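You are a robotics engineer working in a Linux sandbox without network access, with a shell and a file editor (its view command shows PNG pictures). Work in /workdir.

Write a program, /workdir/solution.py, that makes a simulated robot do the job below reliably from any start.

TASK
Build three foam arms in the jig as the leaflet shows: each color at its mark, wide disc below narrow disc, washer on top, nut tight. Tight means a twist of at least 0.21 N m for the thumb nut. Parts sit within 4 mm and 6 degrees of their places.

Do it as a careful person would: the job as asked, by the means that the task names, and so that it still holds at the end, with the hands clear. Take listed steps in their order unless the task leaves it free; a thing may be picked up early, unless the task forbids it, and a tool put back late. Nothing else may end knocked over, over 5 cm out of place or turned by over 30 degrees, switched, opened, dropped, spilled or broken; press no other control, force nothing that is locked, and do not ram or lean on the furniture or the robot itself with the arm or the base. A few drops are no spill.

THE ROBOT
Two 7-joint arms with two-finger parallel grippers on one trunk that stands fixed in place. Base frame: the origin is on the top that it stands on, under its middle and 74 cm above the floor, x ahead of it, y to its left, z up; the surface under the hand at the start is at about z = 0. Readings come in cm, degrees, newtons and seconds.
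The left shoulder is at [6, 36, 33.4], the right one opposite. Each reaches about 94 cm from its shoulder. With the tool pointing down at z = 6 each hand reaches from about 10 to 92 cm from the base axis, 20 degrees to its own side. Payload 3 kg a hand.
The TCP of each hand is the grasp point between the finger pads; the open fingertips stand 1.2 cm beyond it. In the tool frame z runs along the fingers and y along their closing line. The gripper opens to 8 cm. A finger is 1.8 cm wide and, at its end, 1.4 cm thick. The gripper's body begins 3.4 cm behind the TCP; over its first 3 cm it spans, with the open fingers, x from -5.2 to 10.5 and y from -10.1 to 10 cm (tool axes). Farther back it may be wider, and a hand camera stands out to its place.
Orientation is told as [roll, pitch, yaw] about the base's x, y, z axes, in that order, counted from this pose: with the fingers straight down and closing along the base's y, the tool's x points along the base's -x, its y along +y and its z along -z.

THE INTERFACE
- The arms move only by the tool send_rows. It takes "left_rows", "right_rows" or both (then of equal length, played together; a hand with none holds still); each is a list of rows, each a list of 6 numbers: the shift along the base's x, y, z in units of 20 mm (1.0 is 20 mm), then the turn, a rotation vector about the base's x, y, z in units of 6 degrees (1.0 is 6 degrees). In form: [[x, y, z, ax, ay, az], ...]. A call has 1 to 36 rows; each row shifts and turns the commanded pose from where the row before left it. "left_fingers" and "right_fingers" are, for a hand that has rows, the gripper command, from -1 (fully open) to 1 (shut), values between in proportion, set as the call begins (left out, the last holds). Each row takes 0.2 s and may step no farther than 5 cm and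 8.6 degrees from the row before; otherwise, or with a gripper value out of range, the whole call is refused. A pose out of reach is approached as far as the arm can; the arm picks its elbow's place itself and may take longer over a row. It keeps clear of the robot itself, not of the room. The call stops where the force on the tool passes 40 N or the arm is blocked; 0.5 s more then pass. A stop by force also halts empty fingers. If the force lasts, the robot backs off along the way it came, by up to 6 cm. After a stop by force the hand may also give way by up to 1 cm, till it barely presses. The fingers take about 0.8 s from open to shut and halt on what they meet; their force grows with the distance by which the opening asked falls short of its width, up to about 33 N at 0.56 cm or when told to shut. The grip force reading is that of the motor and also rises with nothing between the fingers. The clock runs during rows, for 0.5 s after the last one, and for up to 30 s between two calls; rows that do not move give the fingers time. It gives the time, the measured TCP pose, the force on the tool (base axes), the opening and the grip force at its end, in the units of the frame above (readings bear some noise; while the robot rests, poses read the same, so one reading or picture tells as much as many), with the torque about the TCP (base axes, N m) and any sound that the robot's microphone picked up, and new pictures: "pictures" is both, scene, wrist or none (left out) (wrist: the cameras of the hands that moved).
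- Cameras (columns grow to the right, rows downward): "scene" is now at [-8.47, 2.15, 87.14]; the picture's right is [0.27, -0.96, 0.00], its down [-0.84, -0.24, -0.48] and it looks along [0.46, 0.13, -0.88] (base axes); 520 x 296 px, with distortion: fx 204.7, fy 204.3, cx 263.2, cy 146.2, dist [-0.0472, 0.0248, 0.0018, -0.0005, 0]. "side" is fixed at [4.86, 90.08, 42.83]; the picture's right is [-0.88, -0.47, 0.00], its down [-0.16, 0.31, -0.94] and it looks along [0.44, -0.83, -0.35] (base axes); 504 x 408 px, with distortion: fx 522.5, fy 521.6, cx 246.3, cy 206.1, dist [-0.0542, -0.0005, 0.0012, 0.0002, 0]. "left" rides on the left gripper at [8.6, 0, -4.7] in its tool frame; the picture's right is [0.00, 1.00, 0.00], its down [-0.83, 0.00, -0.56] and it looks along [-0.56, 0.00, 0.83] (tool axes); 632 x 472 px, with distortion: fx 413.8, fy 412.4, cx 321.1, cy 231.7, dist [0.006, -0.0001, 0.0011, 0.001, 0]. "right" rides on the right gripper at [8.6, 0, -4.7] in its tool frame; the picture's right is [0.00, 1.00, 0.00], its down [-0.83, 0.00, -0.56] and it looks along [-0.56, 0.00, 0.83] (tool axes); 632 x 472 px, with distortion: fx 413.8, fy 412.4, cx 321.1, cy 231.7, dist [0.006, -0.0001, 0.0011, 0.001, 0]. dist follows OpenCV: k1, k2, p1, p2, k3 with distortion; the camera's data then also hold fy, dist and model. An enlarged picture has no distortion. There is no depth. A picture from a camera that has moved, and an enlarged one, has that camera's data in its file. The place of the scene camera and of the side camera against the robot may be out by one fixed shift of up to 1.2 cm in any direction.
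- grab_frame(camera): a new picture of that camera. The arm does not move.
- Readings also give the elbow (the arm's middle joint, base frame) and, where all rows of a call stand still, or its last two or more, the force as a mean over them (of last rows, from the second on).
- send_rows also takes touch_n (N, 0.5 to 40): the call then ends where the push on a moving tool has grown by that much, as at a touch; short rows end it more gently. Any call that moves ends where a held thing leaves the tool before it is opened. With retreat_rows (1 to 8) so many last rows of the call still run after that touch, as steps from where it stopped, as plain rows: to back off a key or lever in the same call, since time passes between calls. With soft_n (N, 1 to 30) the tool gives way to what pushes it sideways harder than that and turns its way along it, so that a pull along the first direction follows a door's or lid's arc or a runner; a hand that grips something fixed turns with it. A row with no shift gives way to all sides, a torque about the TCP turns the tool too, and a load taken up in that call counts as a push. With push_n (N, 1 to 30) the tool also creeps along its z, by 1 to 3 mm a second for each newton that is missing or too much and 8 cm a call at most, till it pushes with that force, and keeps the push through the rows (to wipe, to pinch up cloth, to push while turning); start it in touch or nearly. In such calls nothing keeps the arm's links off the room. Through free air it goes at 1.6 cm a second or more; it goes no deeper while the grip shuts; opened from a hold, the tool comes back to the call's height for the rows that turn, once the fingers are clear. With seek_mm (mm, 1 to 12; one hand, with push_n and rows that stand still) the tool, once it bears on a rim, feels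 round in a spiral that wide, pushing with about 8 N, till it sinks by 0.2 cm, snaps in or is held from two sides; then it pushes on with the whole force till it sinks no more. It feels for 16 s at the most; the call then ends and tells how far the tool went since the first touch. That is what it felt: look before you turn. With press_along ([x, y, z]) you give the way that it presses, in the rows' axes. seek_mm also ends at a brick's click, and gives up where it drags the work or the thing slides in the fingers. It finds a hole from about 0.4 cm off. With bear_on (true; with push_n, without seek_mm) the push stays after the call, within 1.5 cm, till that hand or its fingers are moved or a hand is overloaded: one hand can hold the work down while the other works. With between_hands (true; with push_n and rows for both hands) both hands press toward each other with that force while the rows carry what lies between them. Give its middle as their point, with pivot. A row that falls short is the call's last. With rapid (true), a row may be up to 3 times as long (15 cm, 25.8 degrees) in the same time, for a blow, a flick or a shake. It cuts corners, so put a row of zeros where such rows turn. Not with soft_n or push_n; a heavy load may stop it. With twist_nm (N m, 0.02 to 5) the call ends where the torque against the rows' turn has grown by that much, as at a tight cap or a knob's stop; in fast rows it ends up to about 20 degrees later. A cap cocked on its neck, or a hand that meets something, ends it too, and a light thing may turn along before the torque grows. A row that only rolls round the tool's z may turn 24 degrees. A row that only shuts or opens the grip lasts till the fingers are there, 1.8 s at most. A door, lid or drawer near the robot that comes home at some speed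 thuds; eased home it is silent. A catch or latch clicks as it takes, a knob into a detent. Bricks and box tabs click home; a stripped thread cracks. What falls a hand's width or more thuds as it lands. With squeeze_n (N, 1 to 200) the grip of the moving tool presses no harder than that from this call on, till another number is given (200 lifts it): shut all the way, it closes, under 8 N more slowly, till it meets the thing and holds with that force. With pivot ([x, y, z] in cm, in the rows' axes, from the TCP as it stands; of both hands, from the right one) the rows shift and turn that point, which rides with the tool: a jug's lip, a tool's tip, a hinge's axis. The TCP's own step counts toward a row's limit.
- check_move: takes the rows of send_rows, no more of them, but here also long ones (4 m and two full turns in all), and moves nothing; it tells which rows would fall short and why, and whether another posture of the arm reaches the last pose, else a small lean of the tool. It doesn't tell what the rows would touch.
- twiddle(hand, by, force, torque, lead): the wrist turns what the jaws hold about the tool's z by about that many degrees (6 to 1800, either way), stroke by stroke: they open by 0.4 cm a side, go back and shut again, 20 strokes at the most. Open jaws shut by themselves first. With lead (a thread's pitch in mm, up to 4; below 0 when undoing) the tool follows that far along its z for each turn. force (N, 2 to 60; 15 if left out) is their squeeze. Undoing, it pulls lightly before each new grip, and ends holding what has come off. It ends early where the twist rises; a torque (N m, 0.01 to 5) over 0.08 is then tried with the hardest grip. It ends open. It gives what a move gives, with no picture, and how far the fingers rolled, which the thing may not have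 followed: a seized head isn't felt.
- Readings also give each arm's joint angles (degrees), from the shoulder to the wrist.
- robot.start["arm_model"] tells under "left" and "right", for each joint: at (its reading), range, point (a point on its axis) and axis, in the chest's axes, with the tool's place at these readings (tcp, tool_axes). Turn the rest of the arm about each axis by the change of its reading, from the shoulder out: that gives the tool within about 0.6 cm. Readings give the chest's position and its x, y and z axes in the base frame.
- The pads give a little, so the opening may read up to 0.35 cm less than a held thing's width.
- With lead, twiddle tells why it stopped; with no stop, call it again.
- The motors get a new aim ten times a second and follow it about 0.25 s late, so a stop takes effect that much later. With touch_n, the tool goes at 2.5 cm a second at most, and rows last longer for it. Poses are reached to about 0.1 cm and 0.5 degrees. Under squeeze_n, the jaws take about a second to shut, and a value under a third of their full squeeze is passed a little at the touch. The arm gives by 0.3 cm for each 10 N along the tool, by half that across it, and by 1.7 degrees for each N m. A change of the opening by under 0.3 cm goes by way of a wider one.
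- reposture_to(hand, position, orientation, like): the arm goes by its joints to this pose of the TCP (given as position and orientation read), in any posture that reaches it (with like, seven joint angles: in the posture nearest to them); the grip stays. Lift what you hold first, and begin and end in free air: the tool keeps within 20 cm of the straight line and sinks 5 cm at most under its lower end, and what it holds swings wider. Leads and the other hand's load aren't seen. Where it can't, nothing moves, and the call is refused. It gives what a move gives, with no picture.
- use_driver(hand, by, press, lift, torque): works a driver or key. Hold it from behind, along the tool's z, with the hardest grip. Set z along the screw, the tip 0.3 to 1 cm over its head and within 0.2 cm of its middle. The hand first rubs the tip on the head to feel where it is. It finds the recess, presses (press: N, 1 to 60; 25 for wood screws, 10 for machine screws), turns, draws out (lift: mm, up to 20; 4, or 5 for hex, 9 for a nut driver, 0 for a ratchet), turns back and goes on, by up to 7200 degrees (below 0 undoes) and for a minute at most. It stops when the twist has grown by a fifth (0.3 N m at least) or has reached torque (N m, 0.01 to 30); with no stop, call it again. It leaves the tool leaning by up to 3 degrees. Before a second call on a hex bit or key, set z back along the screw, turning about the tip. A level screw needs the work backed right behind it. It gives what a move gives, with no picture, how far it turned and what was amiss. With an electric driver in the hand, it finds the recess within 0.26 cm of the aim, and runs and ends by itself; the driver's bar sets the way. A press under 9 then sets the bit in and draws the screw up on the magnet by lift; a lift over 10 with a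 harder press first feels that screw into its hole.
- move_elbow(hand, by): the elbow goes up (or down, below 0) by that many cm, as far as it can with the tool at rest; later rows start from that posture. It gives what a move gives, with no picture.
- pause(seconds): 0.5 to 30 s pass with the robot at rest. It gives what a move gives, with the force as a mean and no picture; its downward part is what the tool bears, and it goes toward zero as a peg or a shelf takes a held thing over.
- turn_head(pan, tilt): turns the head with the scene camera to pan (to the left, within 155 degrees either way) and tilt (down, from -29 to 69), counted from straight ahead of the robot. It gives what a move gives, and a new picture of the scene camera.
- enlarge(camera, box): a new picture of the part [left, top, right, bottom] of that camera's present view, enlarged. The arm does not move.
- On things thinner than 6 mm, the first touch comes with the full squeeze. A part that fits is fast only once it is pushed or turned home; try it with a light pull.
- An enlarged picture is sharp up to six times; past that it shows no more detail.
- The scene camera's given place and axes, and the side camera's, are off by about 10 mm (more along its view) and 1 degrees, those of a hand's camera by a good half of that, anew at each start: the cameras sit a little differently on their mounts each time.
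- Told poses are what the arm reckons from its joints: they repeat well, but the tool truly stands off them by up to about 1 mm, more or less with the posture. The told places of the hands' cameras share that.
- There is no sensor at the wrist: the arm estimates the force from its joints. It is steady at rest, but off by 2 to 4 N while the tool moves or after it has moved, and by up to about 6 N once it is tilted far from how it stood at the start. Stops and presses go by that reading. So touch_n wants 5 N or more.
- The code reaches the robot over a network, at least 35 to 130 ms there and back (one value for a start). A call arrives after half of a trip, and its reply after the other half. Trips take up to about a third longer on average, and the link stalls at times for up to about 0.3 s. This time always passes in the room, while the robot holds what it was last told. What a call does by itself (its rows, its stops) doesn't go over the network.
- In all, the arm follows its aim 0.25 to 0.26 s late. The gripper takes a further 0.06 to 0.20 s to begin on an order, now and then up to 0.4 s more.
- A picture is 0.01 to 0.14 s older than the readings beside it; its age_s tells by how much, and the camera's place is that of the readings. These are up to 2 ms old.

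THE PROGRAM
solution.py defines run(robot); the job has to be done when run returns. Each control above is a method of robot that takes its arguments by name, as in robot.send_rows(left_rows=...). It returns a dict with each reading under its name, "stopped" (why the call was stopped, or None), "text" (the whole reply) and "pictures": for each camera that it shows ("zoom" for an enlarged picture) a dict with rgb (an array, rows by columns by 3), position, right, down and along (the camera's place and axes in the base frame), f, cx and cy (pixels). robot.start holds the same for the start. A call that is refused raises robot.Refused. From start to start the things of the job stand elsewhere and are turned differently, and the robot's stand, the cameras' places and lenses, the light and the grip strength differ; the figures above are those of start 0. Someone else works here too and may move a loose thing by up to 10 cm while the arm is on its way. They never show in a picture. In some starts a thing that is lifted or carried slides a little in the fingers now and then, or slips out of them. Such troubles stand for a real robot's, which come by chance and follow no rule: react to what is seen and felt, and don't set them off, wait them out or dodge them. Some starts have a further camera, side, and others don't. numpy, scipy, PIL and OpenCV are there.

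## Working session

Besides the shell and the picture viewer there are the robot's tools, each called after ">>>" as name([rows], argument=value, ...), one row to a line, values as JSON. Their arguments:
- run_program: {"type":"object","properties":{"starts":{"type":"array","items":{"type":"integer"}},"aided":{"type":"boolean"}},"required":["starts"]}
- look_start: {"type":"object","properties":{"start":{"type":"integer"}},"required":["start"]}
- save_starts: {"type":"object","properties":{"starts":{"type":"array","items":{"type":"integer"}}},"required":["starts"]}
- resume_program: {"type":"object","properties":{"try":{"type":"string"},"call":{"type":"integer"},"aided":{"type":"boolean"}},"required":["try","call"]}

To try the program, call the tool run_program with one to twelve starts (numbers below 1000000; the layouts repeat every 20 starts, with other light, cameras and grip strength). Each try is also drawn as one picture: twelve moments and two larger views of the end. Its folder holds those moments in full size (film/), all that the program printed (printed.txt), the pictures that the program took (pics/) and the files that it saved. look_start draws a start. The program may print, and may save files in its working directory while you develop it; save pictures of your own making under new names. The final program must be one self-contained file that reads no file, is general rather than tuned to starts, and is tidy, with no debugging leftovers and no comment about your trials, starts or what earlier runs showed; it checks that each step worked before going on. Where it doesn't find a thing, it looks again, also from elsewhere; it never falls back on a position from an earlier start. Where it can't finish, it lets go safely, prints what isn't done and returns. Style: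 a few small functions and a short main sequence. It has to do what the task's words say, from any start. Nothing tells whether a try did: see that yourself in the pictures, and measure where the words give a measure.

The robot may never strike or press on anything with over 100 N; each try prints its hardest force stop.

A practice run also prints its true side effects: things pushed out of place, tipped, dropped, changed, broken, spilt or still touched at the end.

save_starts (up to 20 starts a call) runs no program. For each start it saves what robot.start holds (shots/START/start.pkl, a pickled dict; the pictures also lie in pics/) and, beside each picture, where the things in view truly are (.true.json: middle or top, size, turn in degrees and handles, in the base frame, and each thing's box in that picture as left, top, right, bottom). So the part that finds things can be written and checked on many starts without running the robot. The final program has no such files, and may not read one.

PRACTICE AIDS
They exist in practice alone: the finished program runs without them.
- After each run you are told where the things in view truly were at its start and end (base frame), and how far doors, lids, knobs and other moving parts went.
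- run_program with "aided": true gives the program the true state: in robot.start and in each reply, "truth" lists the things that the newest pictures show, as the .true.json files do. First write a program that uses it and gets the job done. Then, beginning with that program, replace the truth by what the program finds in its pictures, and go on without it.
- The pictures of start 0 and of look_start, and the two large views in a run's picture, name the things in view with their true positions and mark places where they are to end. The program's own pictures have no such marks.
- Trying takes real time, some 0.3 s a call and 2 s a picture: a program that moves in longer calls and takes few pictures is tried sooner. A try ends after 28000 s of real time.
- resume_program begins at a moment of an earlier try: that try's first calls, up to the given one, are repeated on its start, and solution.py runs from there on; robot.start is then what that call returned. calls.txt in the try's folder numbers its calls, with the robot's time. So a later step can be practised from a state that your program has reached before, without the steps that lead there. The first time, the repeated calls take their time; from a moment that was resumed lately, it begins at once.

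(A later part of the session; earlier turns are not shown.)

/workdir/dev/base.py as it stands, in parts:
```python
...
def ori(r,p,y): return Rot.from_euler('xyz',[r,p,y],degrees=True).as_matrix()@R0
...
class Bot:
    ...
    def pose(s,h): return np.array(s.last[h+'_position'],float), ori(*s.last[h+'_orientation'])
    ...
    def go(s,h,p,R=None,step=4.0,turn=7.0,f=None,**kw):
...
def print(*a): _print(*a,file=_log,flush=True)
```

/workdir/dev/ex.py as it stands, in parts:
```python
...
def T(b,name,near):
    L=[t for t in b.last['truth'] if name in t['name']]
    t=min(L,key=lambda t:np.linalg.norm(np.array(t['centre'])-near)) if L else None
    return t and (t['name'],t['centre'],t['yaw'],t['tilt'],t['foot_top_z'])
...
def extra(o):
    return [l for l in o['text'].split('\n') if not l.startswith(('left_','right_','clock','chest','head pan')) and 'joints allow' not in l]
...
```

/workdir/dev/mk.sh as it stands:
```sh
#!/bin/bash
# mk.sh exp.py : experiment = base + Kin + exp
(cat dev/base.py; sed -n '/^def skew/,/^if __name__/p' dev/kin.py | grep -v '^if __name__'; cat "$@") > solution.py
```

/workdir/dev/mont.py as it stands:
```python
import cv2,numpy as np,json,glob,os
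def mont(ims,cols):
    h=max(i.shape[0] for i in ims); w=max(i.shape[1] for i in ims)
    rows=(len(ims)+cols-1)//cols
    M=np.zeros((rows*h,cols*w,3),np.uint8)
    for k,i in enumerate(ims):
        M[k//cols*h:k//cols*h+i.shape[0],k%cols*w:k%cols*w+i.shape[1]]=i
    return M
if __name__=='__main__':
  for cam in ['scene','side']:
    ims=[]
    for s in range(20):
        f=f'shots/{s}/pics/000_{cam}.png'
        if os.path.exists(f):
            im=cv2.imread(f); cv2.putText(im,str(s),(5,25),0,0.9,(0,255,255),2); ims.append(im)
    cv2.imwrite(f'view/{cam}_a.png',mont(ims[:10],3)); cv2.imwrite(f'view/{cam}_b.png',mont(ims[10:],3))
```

>>> resume_program(try="runs/010_start0", call=68, aided=true)

```text
start 0: the program ran to its end; ended at 343 s after 11 calls; force stops 1, the hardest at 40 N; side effects: none; picture: runs/011_start0/film.png
truly, at the start (base frame, cm): arm spindle middle [24.0, 35.0, 3.6], turned 89.0 degrees; wide green foam disc middle [27.2, -22.8, 2.5], turned 94.0 degrees; narrow green foam disc middle [44.0, -12.2, 2.5], turned 88.0 degrees; thick washer middle [55.0, 42.7, 0.4], turned -134.0 degrees; arm spindle middle [30.5, 35.0, 3.6], turned 89.0 degrees; wide blue foam disc middle [35.0, -9.5, 2.5], turned -90.0 degrees; narrow blue foam disc middle [49.1, -26.7, 1.9], turned -4.0 degrees; thick washer middle [46.9, 30.7, 1.6], turned 31.0 degrees; arm spindle middle [37.0, 35.0, 3.6], turned 89.0 degrees; wide pink foam disc middle [34.0, -23.4, 2.5], turned 92.0 degrees; narrow pink foam disc middle [28.7, -8.6, 2.5], turned -164.0 degrees; thick washer middle [49.0, 25.7, 1.6], turned 178.0 degrees; thumb nut middle [26.2, 22.2, 1.9], turned -73.0 degrees; thumb nut middle [27.3, 4.2, 1.9], turned -32.0 degrees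; thumb nut middle [22.4, -0.3, 1.9], turned -176.0 degrees; foam arm leaflet middle [63.0, 10.0, 13.3], turned -90.0 degrees
truly, at the end (base frame, cm): arm spindle middle [24.0, 34.9, 3.6], turned 86.0 degrees; wide green foam disc middle [27.2, -22.8, 2.5], turned 93.0 degrees; narrow green foam disc middle [36.1, 9.9, 14.6], turned 86.0 degrees; thick washer middle [55.0, 42.7, 0.4], turned -134.0 degrees; arm spindle middle [30.5, 34.9, 3.6], turned 86.0 degrees; wide blue foam disc middle [36.0, 9.9, 12.1], turned -92.0 degrees; narrow blue foam disc middle [49.1, -26.8, 1.9], turned -4.0 degrees; thick washer middle [36.0, 9.9, 16.3], turned 36.0 degrees; arm spindle middle [36.0, 9.9, 10.0], turned 89.0 degrees; wide pink foam disc middle [34.0, -23.4, 2.5], turned 92.0 degrees; narrow pink foam disc middle [28.7, -8.6, 2.5], turned -164.0 degrees; thick washer middle [49.0, 25.7, 1.6], turned 178.0 degrees; thumb nut middle [26.2, 22.2, 1.9], turned -73.0 degrees; thumb nut middle [36.0, 9.9, 17.4], turned -55.0 degrees; thumb nut middle [22.4, -0.3, 1.9], turned -176.0 degrees; arm jig middle [35.0, 9.9, 2.8], turned -90.0 degrees
```

```bash
cd /workdir; d=$(ls -d runs/*/ | tail -1); echo $d; grep -E ">>|STOP" $d/log.txt | cut -c1-560;  python3 -c "
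import sys; sys.path.insert(0,'dev')
from mont import *
ims=[cv2.imread(f'runs/010_start20/{n}.png')[::-1,::-1] for n in ['g_wide_blue','h_narrow_green','h_washer']]+[cv2.imread(f'runs/010_start0/h_nut.png')[::-1,::-1]]+[cv2.imread(f'$d/{n}.png')[::-1,::-1] for n in ['tw','done']]
cv2.imwrite('view/a.png',cv2.resize(mont(ims,3),None,fx=.7,fy=.7,interpolation=cv2.INTER_AREA))"
```

```text
runs/011_start0/
>> start [35.93, 9.97, 19.66] [0.4, 0.1, 0.1] [0.6, -1.1, -0.3] [0.16, -0.05, 0.04] 2.71 j7 63.9 [] ('thumb nut', [36.0, 10.0, 18.9], -32.0, 0, [18.2, 19.6]) t 115.9
>> push [35.99, 9.94, 18.94] [0.2, 0.2, 0.1] [0.0, -1.4, 3.9] [-0.05, 0.11, -0.12] 2.71 j7 64.6 [] ('thumb nut', [36.0, 10.0, 18.1], -32.0, 0, [17.4, 18.8]) t 117.4
>> turn [35.41, 10.37, 18.76] [-2.2, 3.9, -65.3] [1.9, -1.5, 0.9] [-0.03, -0.1, -0.03] 2.74 j7 120.3 ['stops so far: 1, the hardest at 40 N', 'stopped in row 4 (right hand): the force on the tool passed its limit at 40 N (the readings are from after the stop); the commanded pose is now the measured one'] ('thumb nut', [35.4, 10.4, 18.1], -98.0, 3, [17.3, 18.9]) t 119.1
>> twiddle [35.65, 10.28, 19.03] [-1.5, 3.6, -65.1] [0.4, -0.9, 0.1] [0.12, -0.18, -0.08] 4.3 j7 96.3 ['stops so far: 1, the hardest at 40 N', 'fingers rolled: 360.0', 'strokes: 7'] ('thumb nut', [36.0, 9.9, 18.0], -107.0, 0, [17.3, 18.7]) t 174.1
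>> twiddle [35.88, 9.69, 18.7] [-1.3, 3.7, -66.8] [-0.4, 0.5, 0.4] [-0.09, -0.13, -0.16] 4.19 j7 118.7 ['stops so far: 1, the hardest at 40 N', 'fingers rolled: 910.0', 'strokes: 6'] ('thumb nut', [36.0, 9.9, 17.7], 69.0, 0, [17.0, 18.4]) t 238.7
>> twiddle [36.13, 9.53, 18.62] [0.1, 4.1, -46.6] [-0.6, -0.7, -1.2] [0.14, -0.12, -0.09] 4.25 j7 100.4 ['stops so far: 1, the hardest at 40 N', 'fingers rolled: 880.0', 'strokes: 6'] ('thumb nut', [36.0, 9.9, 17.4], -47.0, 0, [16.7, 18.1]) t 303.5
>> twiddle [36.04, 9.68, 18.83] [2.4, 3.8, -11.3] [-0.8, -0.1, -1.1] [0.0, -0.27, -0.16] 4.32 j7 65.9 ['stops so far: 1, the hardest at 40 N', 'fingers rolled: 320.0', 'strokes: 4', 'stopped: the twist at the wrist rose to the torque asked for'] ('thumb nut', [36.0, 9.9, 17.4], -55.0, 0, [16.7, 18.1]) t 342.1
```

View /workdir/view/a.png

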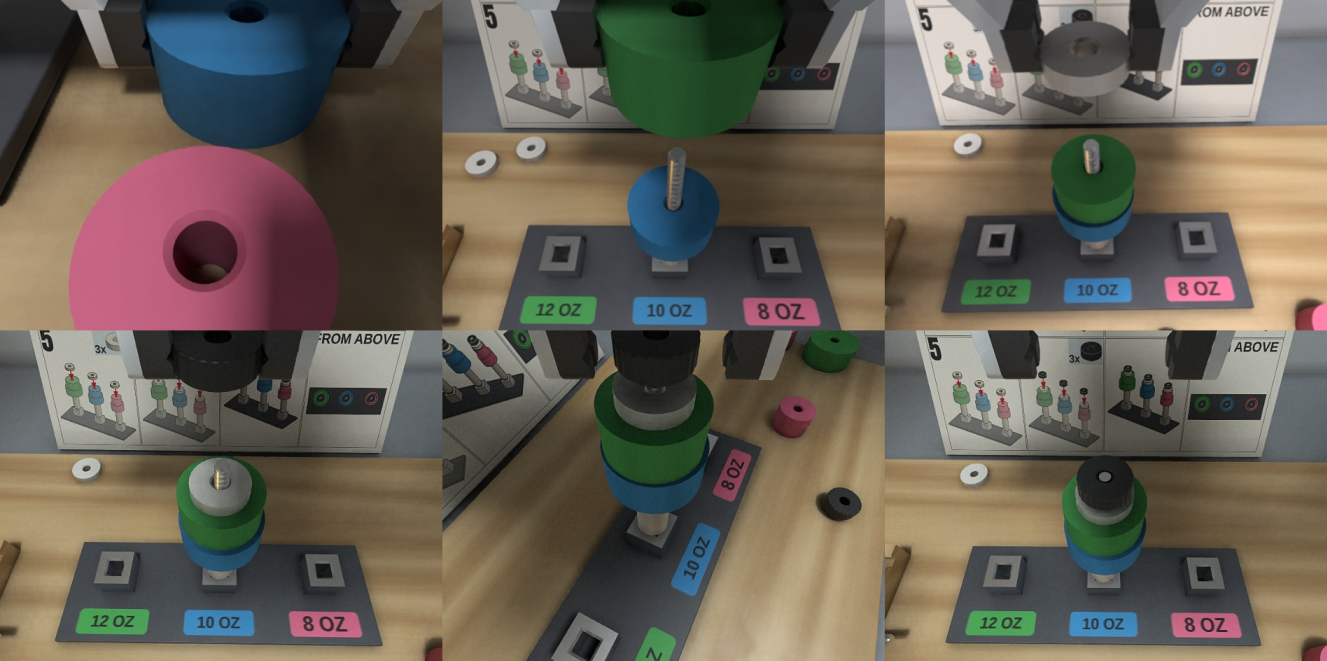

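```bash
cd /workdir
cat > dev/e8.py <<'E'
def run(robot):
    b=Bot(robot); h='right'; R=ori(0,0,0)
    def st(tag):
        t=T(b,'nut',[36,10,19])
        print('>>',tag,b.last['right_position'],b.last['right_orientation'],'F',b.last['right_contact_force'],'Mz',b.last['right_moment'][2],b.last['right_grip_width'],b.last['right_grip_force'],'j7',b.last['right_joint angles'][6],[e[:90] for e in extra(b.last)],t[1:3],'t',b.last['clock'])
    def roll(deg,**kw):
        n=int(np.ceil(abs(deg)/23.9)); z=b.pose(h)[1][:,2]
        b.last=robot.send_rows(right_rows=[[0,0,0,*(np.array([0,0,-1])*deg/n/6)]]*n,**kw)
    b.last={**b.last,**robot.grab_frame(camera='side')}
    b.go(h,[35.95,9.95,19.9],R); st('start')
    roll(-195-b.last['right_joint angles'][6]); st('wound')
    p,Q=b.pose(h); t=T(b,'nut',[36,10,19])
    b.last=robot.send_rows(right_rows=[[(36-t[1][0])/2,(9.93-t[1][1])/2,0,0,0,0]]); st('align')
    b.last=robot.send_rows(right_rows=[[0]*6]*5,push_n=5); st('push')
    for i in range(8):
        roll(300,squeeze_n=10,**({'push_n':4} if i==0 else {'twist_nm':0.15})); st('turn')
        if b.last['stopped']: break
        b.last=robot.send_rows(right_rows=[[0]*6],right_fingers=0.05); st('open')
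        roll(-195-b.last['right_joint angles'][6]); 
        b.last=robot.send_rows(right_rows=[[0,0,-0.05,0,0,0]],right_fingers=1); st('shut')
    b.last=robot.send_rows(right_rows=[[0]*6],right_fingers=0.05); st('open')
    roll(-195-b.last['right_joint angles'][6]); st('back')
    b.last=robot.send_rows(right_rows=[[0]*6],right_fingers=1,squeeze_n=200); st('shut')
    for i in range(20):
        b.last=robot.send_rows(right_rows=[[0,0,0,0,0,-1.25]]*2+[[0]*6]*2); st('step')
E
dev/mk.sh dev/ex.py dev/e8.py
```

```text
(no output)
```

>>> resume_program(try="runs/010_start0", call=68, aided=true)

```text
start 0: the program ran to its end; ended at 227 s after 60 calls; force stops 0; side effects: arms washer1 is still touched; arms nut1 is still touched; picture: runs/012_start0/film.png
truly, at the start (base frame, cm): arm spindle middle [24.0, 35.0, 3.6], turned 89.0 degrees; wide green foam disc middle [27.2, -22.8, 2.5], turned 94.0 degrees; narrow green foam disc middle [44.0, -12.2, 2.5], turned 88.0 degrees; thick washer middle [55.0, 42.7, 0.4], turned -134.0 degrees; arm spindle middle [30.5, 35.0, 3.6], turned 89.0 degrees; wide blue foam disc middle [35.0, -9.5, 2.5], turned -90.0 degrees; narrow blue foam disc middle [49.1, -26.7, 1.9], turned -4.0 degrees; thick washer middle [46.9, 30.7, 1.6], turned 31.0 degrees; arm spindle middle [37.0, 35.0, 3.6], turned 89.0 degrees; wide pink foam disc middle [34.0, -23.4, 2.5], turned 92.0 degrees; narrow pink foam disc middle [28.7, -8.6, 2.5], turned -164.0 degrees; thick washer middle [49.0, 25.7, 1.6], turned 178.0 degrees; thumb nut middle [26.2, 22.2, 1.9], turned -73.0 degrees; thumb nut middle [27.3, 4.2, 1.9], turned -32.0 degrees; thumb nut middle [22.4, -0.3, 1.9], turned -176.0 degrees; foam arm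 leaflet middle [63.0, 10.0, 13.3], turned -90.0 degrees
truly, at the end (base frame, cm): arm spindle middle [24.0, 34.9, 3.6], turned 75.0 degrees; wide green foam disc middle [27.2, -22.8, 2.5], turned 93.0 degrees; narrow green foam disc middle [35.8, 9.9, 14.6], turned 78.0 degrees; thick washer middle [55.0, 42.7, 0.4], turned -134.0 degrees; arm spindle middle [30.5, 34.9, 3.6], turned 75.0 degrees; wide blue foam disc middle [35.7, 9.9, 12.1], turned -99.0 degrees; narrow blue foam disc middle [49.1, -26.8, 1.9], turned -4.0 degrees; thick washer middle [35.7, 10.0, 16.2], turned 27.0 degrees; arm spindle middle [35.8, 9.9, 10.0], turned 81.0 degrees; wide pink foam disc middle [34.0, -23.4, 2.5], turned 92.0 degrees; narrow pink foam disc middle [28.7, -8.6, 2.5], turned -164.0 degrees; thick washer middle [49.0, 25.7, 1.6], turned 178.0 degrees; thumb nut middle [26.2, 22.2, 1.9], turned -73.0 degrees; thumb nut middle [35.8, 10.0, 17.3], turned 53.0 degrees; thumb nut middle [22.4, -0.3, 1.9], turned -176.0 degrees; arm jig middle [34.9, 9.9, 2.8], turned -94.0 degrees
```

```bash
cd /workdir; d=$(ls -d runs/*/ | tail -1); echo $d; grep -E ">>|STOP" $d/log.txt | sed 's/, /,/g' | cut -c1-260
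```

```text
runs/012_start0/
>> start [35.93,9.95,19.84] [0.4,0.1,0.1] F [0.9,-0.5,-0.8] Mz -0.02 2.71 32.7 j7 63.8 [] ([36.0,10.0,19.1],-32.0) t 115.9
>> wound [35.94,9.98,19.91] [0.1,0.3,-101.7] F [0.3,-0.5,-1.1] Mz -0.03 2.71 32.9 j7 -175.3 [] ([36.0,10.0,19.2],-134.0) t 118.9
>> align [35.96,9.88,19.89] [0.1,0.3,-101.0] F [0.1,0.1,-1.7] Mz -0.11 2.71 32.8 j7 -176.0 [] ([36.1,9.9,19.2],-133.0) t 119.7
>> push [35.93,9.9,18.83] [0.1,0.3,-101.0] F [-0.2,0.5,-0.8] Mz -0.08 2.71 33.1 j7 -175.2 [] ([36.0,10.0,18.2],-133.0) t 121.3
>> turn [35.99,9.88,18.8] [0.4,0.0,-41.5] F [-0.3,-1.0,4.7] Mz -0.06 2.76 11.7 j7 103.6 [] ([36.0,9.9,18.0],-74.0) t 125.6
>> open [35.98,9.86,18.79] [0.3,0.0,-41.6] F [-0.2,-0.5,-0.8] Mz -0.09 3.76 0.0 j7 103.7 [] ([36.0,9.9,18.0],-74.0) t 127.1
>> shut [35.96,9.87,18.52] [0.3,0.2,-102.2] F [0.3,-0.8,0.1] Mz -0.06 2.78 10.0 j7 -173.9 [] ([36.0,9.9,18.0],-74.0) t 131.7
>> turn [35.97,9.87,18.55] [0.3,0.0,-42.7] F [-0.1,0.0,-0.5] Mz -0.12 2.77 9.6 j7 104.7 [] ([36.0,9.9,17.9],-14.0) t 134.9
>> open [35.97,9.87,18.55] [0.3,0.0,-42.5] F [-1.0,0.2,-0.1] Mz -0.16 3.77 0.2 j7 104.5 [] ([36.0,9.9,17.9],-13.0) t 135.9
>> shut [35.89,9.9,18.43] [0.4,0.3,-102.8] F [0.3,-0.5,0.7] Mz -0.15 2.78 9.8 j7 -173.4 [] ([36.0,9.8,17.9],-13.0) t 140.5
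>> turn [35.91,9.9,18.46] [0.4,0.1,-43.2] F [0.0,0.2,-0.2] Mz -0.08 2.77 9.1 j7 105.2 [] ([36.0,9.9,17.8],47.0) t 143.7
>> open [35.91,9.9,18.46] [0.4,0.1,-43.0] F [0.2,0.0,-0.4] Mz -0.17 3.77 0.0 j7 105.0 [] ([36.0,9.9,17.8],47.0) t 144.8
>> shut [35.94,9.92,18.33] [0.1,0.1,-102.7] F [-0.3,-1.4,0.6] Mz -0.06 2.77 9.5 j7 -174.5 [] ([36.0,9.9,17.8],47.0) t 149.4
>> turn [35.93,9.9,18.35] [0.2,-0.2,-43.2] F [1.3,-0.2,0.1] Mz -0.1 2.77 9.7 j7 105.2 [] ([36.0,9.9,17.7],107.0) t 152.6
>> open [35.93,9.89,18.34] [0.4,0.1,-42.8] F [0.6,0.0,0.0] Mz -0.08 3.77 0.1 j7 104.5 [] ([36.0,9.9,17.7],107.0) t 153.8
>> shut [35.9,9.93,18.24] [0.0,0.0,-103.3] F [-0.8,-1.2,-0.6] Mz -0.17 2.78 10.0 j7 -173.8 [] ([36.0,9.9,17.7],107.0) t 158.6
>> turn [35.94,9.89,18.27] [0.4,-0.1,-43.9] F [0.4,-0.7,-0.3] Mz -0.15 2.77 9.7 j7 105.9 [] ([36.0,9.9,17.6],167.0) t 161.9
>> open [35.93,9.89,18.27] [0.4,-0.1,-43.7] F [1.1,-0.4,-0.6] Mz -0.11 3.77 0.1 j7 105.6 [] ([36.0,9.9,17.6],167.0) t 162.9
>> shut [35.96,9.93,18.12] [0.1,0.1,-102.7] F [0.7,0.2,0.6] Mz -0.1 2.77 9.7 j7 -174.5 [] ([36.0,9.9,17.6],167.0) t 167.5
>> turn [35.98,9.91,18.14] [0.2,-0.1,-43.2] F [-0.3,1.2,-0.3] Mz -0.01 2.77 9.6 j7 105.1 [] ([36.1,9.9,17.5],-132.0) t 170.7
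>> open [35.98,9.91,18.14] [0.2,-0.1,-42.8] F [0.0,0.7,0.3] Mz -0.16 3.77 0.1 j7 104.8 [] ([36.0,9.9,17.5],-132.0) t 171.7
>> shut [35.92,9.91,18.01] [0.5,0.1,-103.2] F [0.3,-0.4,-0.3] Mz -0.12 2.77 9.6 j7 -174.1 [] ([36.0,9.9,17.5],-132.0) t 176.3
>> turn [35.98,9.9,18.04] [0.3,-0.2,-43.4] F [-0.3,0.2,-0.3] Mz -0.09 2.77 9.2 j7 105.3 [] ([36.1,9.9,17.4],-71.0) t 179.6
>> open [35.97,9.9,18.03] [0.3,-0.2,-43.1] F [-1.0,-0.4,-0.3] Mz -0.04 3.77 0.1 j7 105.0 [] ([36.0,9.9,17.4],-71.0) t 180.6
>> shut [35.91,9.88,17.93] [0.4,0.1,-103.2] F [0.0,0.0,0.2] Mz -0.13 2.77 9.7 j7 -175.1 [] ([36.0,9.9,17.4],-71.0) t 185.2
>> turn [35.94,9.87,17.96] [0.1,0.0,-43.1] F [0.4,0.2,-0.8] Mz -0.01 2.75 10.8 j7 104.5 [] ([36.0,9.9,17.4],-156.0) t 188.8
>> open [35.94,9.87,17.95] [0.1,0.0,-43.0] F [0.4,0.6,-0.8] Mz -0.18 3.85 0.0 j7 104.5 [] ([36.0,9.9,17.4],-155.0) t 190.1
>> shut [35.98,9.89,17.83] [0.1,0.1,-103.5] F [-0.7,-0.1,-0.2] Mz -0.1 2.75 9.6 j7 -175.3 [] ([36.0,9.9,17.4],-154.0) t 194.6
>> open [35.98,9.89,17.82] [0.1,0.1,-103.4] F [-1.0,0.1,0.2] Mz -0.1 3.84 0.0 j7 -175.3 [] ([36.0,9.9,17.4],-154.0) t 195.7
>> back [35.97,9.91,17.86] [0.2,0.2,-83.7] F [-0.5,-0.1,-0.4] Mz -0.18 3.84 0.0 j7 -192.5 [] ([36.0,9.9,17.4],-154.0) t 196.5
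>> shut [35.98,9.89,17.84] [0.2,0.2,-84.0] F [-0.7,0.0,-0.4] Mz -0.11 2.68 33.0 j7 -192.3 [] ([36.1,9.9,17.4],-154.0) t 197.7
>> step [35.95,9.9,17.84] [0.4,0.1,-98.2] F [-0.1,0.6,-1.0] Mz 0.31 2.68 32.8 j7 -179.5 [] ([36.0,9.9,17.4],-168.0) t 199.2
>> step [35.93,9.91,17.84] [0.2,0.1,-113.7] F [0.4,-0.6,0.1] Mz 0.03 2.71 33.2 j7 -166.0 [] ([36.0,9.9,17.4],-168.0) t 200.7
>> step [35.98,9.92,17.85] [0.2,0.0,-128.2] F [-0.3,-0.6,-1.2] Mz 0.32 2.66 32.9 j7 -153.3 [] ([36.0,9.9,17.4],-171.0) t 202.1
>> step [35.95,9.88,17.84] [0.2,0.0,-143.6] F [1.1,-0.7,-0.4] Mz -0.05 2.72 32.9 j7 -139.5 [] ([35.9,9.9,17.4],-172.0) t 203.5
>> step [35.97,9.9,17.85] [0.3,0.1,-158.8] F [1.6,-0.6,0.0] Mz 0.05 2.72 33.2 j7 -125.9 [] ([35.9,9.9,17.4],174.0) t 205.0
>> step [35.96,9.86,17.85] [0.2,0.2,-173.7] F [2.3,0.1,0.3] Mz 0.02 2.72 33.1 j7 -112.4 [] ([35.9,9.9,17.4],160.0) t 206.4
>> step [35.97,9.88,17.86] [0.3,0.3,171.6] F [0.6,-0.1,0.3] Mz 0.07 2.71 32.8 j7 -99.0 [] ([35.9,10.0,17.4],147.0) t 207.8
>> step [35.98,9.9,17.87] [0.2,0.2,156.4] F [1.0,-0.9,-0.9] Mz 0.11 2.66 32.9 j7 -85.2 [] ([36.0,10.0,17.4],141.0) t 209.3
>> step [36.0,9.86,17.87] [0.2,0.1,141.3] F [-0.3,-1.2,-0.6] Mz 0.06 2.66 32.9 j7 -71.4 [] ([36.0,10.0,17.4],126.0) t 210.7
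>> step [35.94,9.85,17.87] [0.0,0.3,126.6] F [1.8,0.4,-1.4] Mz 0.14 2.66 32.2 j7 -57.5 [] ([35.9,10.0,17.4],112.0) t 212.1
>> step [35.96,9.85,17.87] [0.1,0.1,111.5] F [-0.2,-1.6,0.0] Mz 0.14 2.66 32.5 j7 -43.5 [] ([36.0,10.0,17.4],97.0) t 213.6
>> step [35.95,9.86,17.87] [0.0,0.2,96.6] F [-1.3,-0.7,0.4] Mz 0.12 2.66 32.8 j7 -29.4 [] ([36.0,10.0,17.3],83.0) t 215.0
>> step [35.95,9.85,17.88] [0.1,0.3,81.5] F [0.4,-0.3,-1.0] Mz 0.22 2.66 32.7 j7 -15.2 [] ([36.0,10.0,17.3],68.0) t 216.4
>> step [35.88,9.9,17.88] [-0.2,0.3,66.7] F [-0.5,-2.4,-0.1] Mz 0.17 2.66 32.8 j7 -0.8 [] ([35.9,10.0,17.3],55.0) t 217.9
>> step [35.94,9.88,17.86] [0.2,0.0,51.4] F [0.0,0.2,-2.0] Mz 0.23 2.72 33.2 j7 13.2 [] ([35.9,9.8,17.3],54.0) t 219.3
>> step [35.97,9.89,17.87] [0.0,0.1,37.0] F [2.3,0.1,1.7] Mz 0.34 2.66 32.9 j7 27.2 [] ([35.8,9.8,17.4],53.0) t 220.8
>> step [35.96,9.85,17.87] [0.1,0.1,21.4] F [3.0,0.4,2.5] Mz 0.13 2.72 33.3 j7 42.0 [] ([35.7,9.8,17.3],55.0) t 222.2
>> step [35.94,9.87,17.87] [0.0,-0.1,7.0] F [1.2,-0.7,2.8] Mz 0.3 2.66 33.3 j7 56.1 [] ([35.8,9.9,17.3],53.0) t 223.6
>> step [35.96,9.83,17.87] [0.0,-0.2,-8.4] F [1.0,-1.5,1.6] Mz 0.21 2.72 33.3 j7 71.1 [] ([35.8,9.9,17.3],54.0) t 225.1
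>> step [35.95,9.83,17.9] [0.1,0.0,-22.9] F [2.0,-2.5,2.9] Mz 0.53 2.66 32.9 j7 84.9 [] ([35.8,10.0,17.3],53.0) t 226.5
```

```bash
cd /workdir
grep -E " 18[0-5]\.[0-9] s" runs/012_start0/calls.txt
cat > dev/e9.py <<'E'
def run(robot):
    b=Bot(robot); h='right'; R=ori(0,0,0)
    def st(tag):
        t=T(b,'nut',[36,10,19]); s=T(b,'spindle',[36,10,10]); w=T(b,'washer',[36,10,16])
        print('>>',tag,b.last['right_position'][2],'yaw',b.last['right_orientation'][2],'Fz',b.last['right_contact_force'][2],'Mz',b.last['right_moment'][2],b.last['right_grip_width'],[e[:50] for e in extra(b.last)],'nut',t[2],t[4],'sp',s[1][:2],s[2],'w',w[2],w[4],'t',b.last['clock'])
    def roll(deg,step=23.9,**kw):
        n=int(np.ceil(abs(deg)/step))
        b.last=robot.send_rows(right_rows=[[0,0,0,*(np.array([0,0,-1])*deg/n/6)]]*n,**kw)
    b.last={**b.last,**robot.grab_frame(camera='side')}
    b.last=robot.send_rows(right_rows=[[0]*6],right_fingers=0.05)
    p,Q=b.pose(h); b.go(h,[35.98,9.9,18.3],Q)
    b.last=robot.send_rows(right_rows=[[0]*6]*2,right_fingers=1,squeeze_n=200); st('shut')
    for i in range(20):
        roll(12,step=3); st('step')
    b.last=robot.send_rows(right_rows=[[0]*6],right_fingers=0.05); st('open')
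    roll(-200)
    for tq in (0.3,0.45,0.6):
        b.last=robot.twiddle(hand=h,by=120,force=33,torque=tq,lead=1.25); st('twiddle %s'%tq); print(extra(b.last))
E
dev/mk.sh dev/ex.py dev/e9.py
```

```text
99 180.6 s send_rows
100 183.8 s send_rows
101 185.2 s send_rows
```

>>> resume_program(try="runs/012_start0", call=100, aided=true)

```text
start 0: the program ran to its end; ended at 256 s after 29 calls; force stops 0; side effects: none; picture: runs/013_start0/film.png
truly, at the start (base frame, cm): arm spindle middle [24.0, 35.0, 3.6], turned 89.0 degrees; wide green foam disc middle [27.2, -22.8, 2.5], turned 94.0 degrees; narrow green foam disc middle [44.0, -12.2, 2.5], turned 88.0 degrees; thick washer middle [55.0, 42.7, 0.4], turned -134.0 degrees; arm spindle middle [30.5, 35.0, 3.6], turned 89.0 degrees; wide blue foam disc middle [35.0, -9.5, 2.5], turned -90.0 degrees; narrow blue foam disc middle [49.1, -26.7, 1.9], turned -4.0 degrees; thick washer middle [46.9, 30.7, 1.6], turned 31.0 degrees; arm spindle middle [37.0, 35.0, 3.6], turned 89.0 degrees; wide pink foam disc middle [34.0, -23.4, 2.5], turned 92.0 degrees; narrow pink foam disc middle [28.7, -8.6, 2.5], turned -164.0 degrees; thick washer middle [49.0, 25.7, 1.6], turned 178.0 degrees; thumb nut middle [26.2, 22.2, 1.9], turned -73.0 degrees; thumb nut middle [27.3, 4.2, 1.9], turned -32.0 degrees; thumb nut middle [22.4, -0.3, 1.9], turned -176.0 degrees; foam arm leaflet middle [63.0, 10.0, 13.3], turned -90.0 degrees
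truly, at the end (base frame, cm): arm spindle middle [24.0, 34.9, 3.6], turned 86.0 degrees; wide green foam disc middle [27.2, -22.8, 2.5], turned 93.0 degrees; narrow green foam disc middle [36.0, 9.9, 14.6], turned 84.0 degrees; thick washer middle [55.0, 42.7, 0.4], turned -134.0 degrees; arm spindle middle [30.5, 34.9, 3.6], turned 86.0 degrees; wide blue foam disc middle [35.9, 9.8, 12.1], turned -93.0 degrees; narrow blue foam disc middle [49.1, -26.8, 1.9], turned -4.0 degrees; thick washer middle [36.0, 9.9, 16.3], turned 34.0 degrees; arm spindle middle [36.0, 9.9, 10.0], turned 87.0 degrees; wide pink foam disc middle [34.0, -23.4, 2.5], turned 92.0 degrees; narrow pink foam disc middle [28.7, -8.6, 2.5], turned -164.0 degrees; thick washer middle [49.0, 25.7, 1.6], turned 178.0 degrees; thumb nut middle [26.2, 22.2, 1.9], turned -73.0 degrees; thumb nut middle [36.0, 9.9, 17.4], turned -172.0 degrees; thumb nut middle [22.4, -0.3, 1.9], turned -176.0 degrees; arm jig middle [35.0, 9.9, 2.8], turned -90.0 degrees
```

```bash
cd /workdir; d=$(ls -d runs/*/ | tail -1); echo $d; cat $d/log.txt | sed 's/, /,/g' | cut -c1-230
```

```text
runs/013_start0/
right at [36.01  9.92 18.38] [0.4,0.2,-103.1] err [0.03 0.02 0.08] [ 0.1 -0.  -0. ] F [0.4,0.7,-1.5] w 3.77 j [  -7.   28.   66.  125.  -36.   48. -176.] []
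>> shut 18.36 yaw -103.1 Fz -1.1 Mz -0.08 2.71 [] nut -71.0 [16.7,18.1] sp [36.0,9.9] 88.0 w 35.0 [15.9,16.7] t 186.9
>> step 18.36 yaw -115.1 Fz -0.7 Mz -0.06 2.71 [] nut -83.0 [16.7,18.1] sp [36.0,9.9] 87.0 w 35.0 [15.9,16.7] t 188.3
>> step 18.36 yaw -127.2 Fz -0.9 Mz -0.15 2.71 [] nut -95.0 [16.7,18.1] sp [36.0,9.9] 87.0 w 34.0 [15.9,16.7] t 189.8
>> step 18.37 yaw -139.1 Fz -0.3 Mz -0.12 2.71 [] nut -107.0 [16.7,18.1] sp [36.0,9.9] 87.0 w 34.0 [15.9,16.7] t 191.2
>> step 18.38 yaw -151.2 Fz -0.6 Mz -0.06 2.71 [] nut -119.0 [16.7,18.1] sp [36.0,9.9] 87.0 w 34.0 [15.9,16.7] t 192.6
>> step 18.37 yaw -162.9 Fz -1.4 Mz 0.02 2.71 [] nut -131.0 [16.7,18.1] sp [36.0,9.9] 87.0 w 34.0 [15.9,16.7] t 194.1
>> step 18.38 yaw -174.7 Fz 0.2 Mz 0.05 2.7 [] nut -142.0 [16.7,18.1] sp [36.0,9.9] 86.0 w 33.0 [15.9,16.7] t 195.5
>> step 18.37 yaw 173.1 Fz -0.4 Mz 0.14 2.69 [] nut -151.0 [16.7,18.1] sp [36.0,9.9] 86.0 w 33.0 [15.9,16.7] t 196.9
>> step 18.37 yaw 161.5 Fz 0.6 Mz 0.18 2.65 [] nut -153.0 [16.7,18.1] sp [36.0,9.9] 86.0 w 33.0 [15.9,16.7] t 198.3
>> step 18.37 yaw 149.6 Fz -0.2 Mz 0.33 2.65 [] nut -163.0 [16.7,18.1] sp [36.0,9.9] 85.0 w 32.0 [15.9,16.7] t 199.8
>> step 18.37 yaw 137.7 Fz 0.1 Mz 0.27 2.68 [] nut -169.0 [16.7,18.1] sp [36.0,9.9] 85.0 w 32.0 [15.9,16.7] t 201.2
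>> step 18.36 yaw 125.2 Fz -0.3 Mz 0.06 2.69 [] nut -169.0 [16.7,18.1] sp [36.0,9.9] 86.0 w 33.0 [15.9,16.7] t 202.7
>> step 18.38 yaw 113.7 Fz -0.2 Mz 0.25 2.65 [] nut -170.0 [16.7,18.1] sp [36.0,9.9] 85.0 w 32.0 [15.9,16.7] t 204.1
>> step 18.38 yaw 101.5 Fz 2.0 Mz 0.19 2.71 [] nut -170.0 [16.7,18.1] sp [36.0,9.9] 86.0 w 33.0 [15.9,16.7] t 205.5
>> step 18.38 yaw 88.9 Fz -0.5 Mz 0.01 2.65 [] nut -169.0 [16.7,18.1] sp [36.0,9.9] 87.0 w 34.0 [15.9,16.7] t 206.9
>> step 18.38 yaw 77.7 Fz -0.3 Mz 0.29 2.66 [] nut -171.0 [16.7,18.1] sp [36.0,9.9] 85.0 w 32.0 [15.9,16.7] t 208.4
>> step 18.38 yaw 65.4 Fz -0.6 Mz 0.15 2.7 [] nut -170.0 [16.7,18.1] sp [36.0,9.9] 86.0 w 33.0 [15.9,16.7] t 209.8
>> step 18.38 yaw 53.4 Fz -0.8 Mz 0.16 2.65 [] nut -171.0 [16.7,18.1] sp [36.0,9.9] 86.0 w 33.0 [15.9,16.7] t 211.2
>> step 18.38 yaw 41.5 Fz -0.4 Mz 0.34 2.7 [] nut -171.0 [16.7,18.1] sp [36.0,9.9] 86.0 w 32.0 [15.9,16.7] t 212.7
>> step 18.38 yaw 29.1 Fz -0.5 Mz 0.02 2.66 [] nut -171.0 [16.7,18.1] sp [36.0,9.9] 86.0 w 33.0 [15.9,16.7] t 214.2
>> step 18.38 yaw 17.8 Fz 0.0 Mz 0.39 2.66 [] nut -172.0 [16.7,18.1] sp [36.0,9.9] 85.0 w 32.0 [15.9,16.7] t 215.7
>> open 18.27 yaw 16.8 Fz -0.8 Mz -0.01 3.76 [] nut -168.0 [16.7,18.1] sp [36.0,9.9] 89.0 w 36.0 [15.9,16.7] t 216.7
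>> twiddle 0.3 18.32 yaw -160.3 Fz -0.9 Mz -0.09 4.18 ['fingers rolled: 12.0','strokes: 2','stopped: the twist at the wrist rose to the torque'] nut -170.0 [16.7,18.1] sp [36.0,9.9] 88.0 w 35.0 [15.9,16.7] t 231.5
['fingers rolled: 12.0','strokes: 2','stopped: the twist at the wrist rose to the torque asked for']
>> twiddle 0.45 18.3 yaw 169.7 Fz 0.2 Mz -0.1 4.15 ['fingers rolled: 48.0','strokes: 2','stopped: the twist at the wrist rose to the torque'] nut -171.0 [16.7,18.1] sp [36.0,9.9] 87.0 w 34.0 [15.9,16.7] t 246.5
['fingers rolled: 48.0','strokes: 2','stopped: the twist at the wrist rose to the torque asked for']
>> twiddle 0.6 18.29 yaw 49.8 Fz -0.4 Mz -0.13 4.15 ['fingers rolled: 120.0','strokes: 2'] nut -172.0 [16.7,18.1] sp [36.0,9.9] 87.0 w 34.0 [15.9,16.7] t 255.7
['fingers rolled: 120.0','strokes: 2']
```

```bash
cd /workdir; df -h . | tail -1
cat > dev/c1.py <<'E'
def run(robot):
    b=Bot(robot); meta=[]
    tr=robot.start['truth']; sp=sorted(t['centre'] for t in tr if 'spindle' in t['name'])
    jx,jy=sp[-1][0]-2,sp[-1][1]-25
    def shot(h,tag,**k):
        o=robot.grab_frame(camera=h); p=o['pictures'][h]
        name=f'p{len(meta):02d}'; cv2.imwrite(name+'.png',p['rgb'][...,::-1])
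        meta.append(dict(name=name,hand=h,tag=tag,cam={a:v for a,v in p.items() if a!='rgb'},pose=b.pose(h),q=b.last[h+'_joint angles'],truth=o['truth'],**k))
        pickle.dump(dict(meta=meta,jig=(jx,jy),truth=tr),open('meta.pkl','wb'))
    def go(h,p,R,**k): b.go(h,p,R,step=4.9,turn=8.5,**k)
    def calib(h):
        c=np.array([jx+1,jy,0])
        for d,o in [((0,0,14),(0,0,0)),((0,0,14),(0,0,80)),((5,0,12),(0,34,0)),((0,0,14),(0,0,-80)),((-4,0,16),(0,-12,0))]:
            go(h,c+d,ori(*o)); shot(h,'cal')
    def hovers(h,names,keep):
        for t in tr:
            c=np.array(t['centre'])
            if any(n in t['name'] for n in names) and keep(c):
                go(h,[min(c[0],jx+13),c[1],11],ori(0,0,0)); shot(h,'hover',what=t)
    for h,s in(('left',1),('right',-1)):
        p=b.pose(h)[0]; go(h,[p[0],p[1],max(p[2],36)],ori(0,0,0))
        go(h,[40,45*s,48],ori(0,0,0))
    h='right'
    go(h,[38,-25,34],ori(0,28,0)); shot(h,'over')
    go(h,[38,2,34],ori(0,28,0)); shot(h,'over')
    calib(h)
    go(h,[jx-1,jy+21,16],ori(0,0,90)); shot(h,'rack')
    go(h,[jx-1,jy+5,16],ori(0,0,0))
    hovers(h,['disc','nut'],lambda c:np.hypot(c[0]-6,c[1]+36)>31 and np.hypot(c[0]-6,c[1]-36)>27)
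    go(h,[40,-15,30],ori(0,0,0)); go(h,[40,-45,48],ori(0,0,0))
    h='left'
    go(h,[40,28,34],ori(0,28,0)); shot(h,'over')
    calib(h)
    hovers(h,['washer'],lambda c:True)
E
dev/mk.sh dev/ex.py dev/c1.py
```

```text
/dev/vda        252G  1.6G   80G   2% /
```

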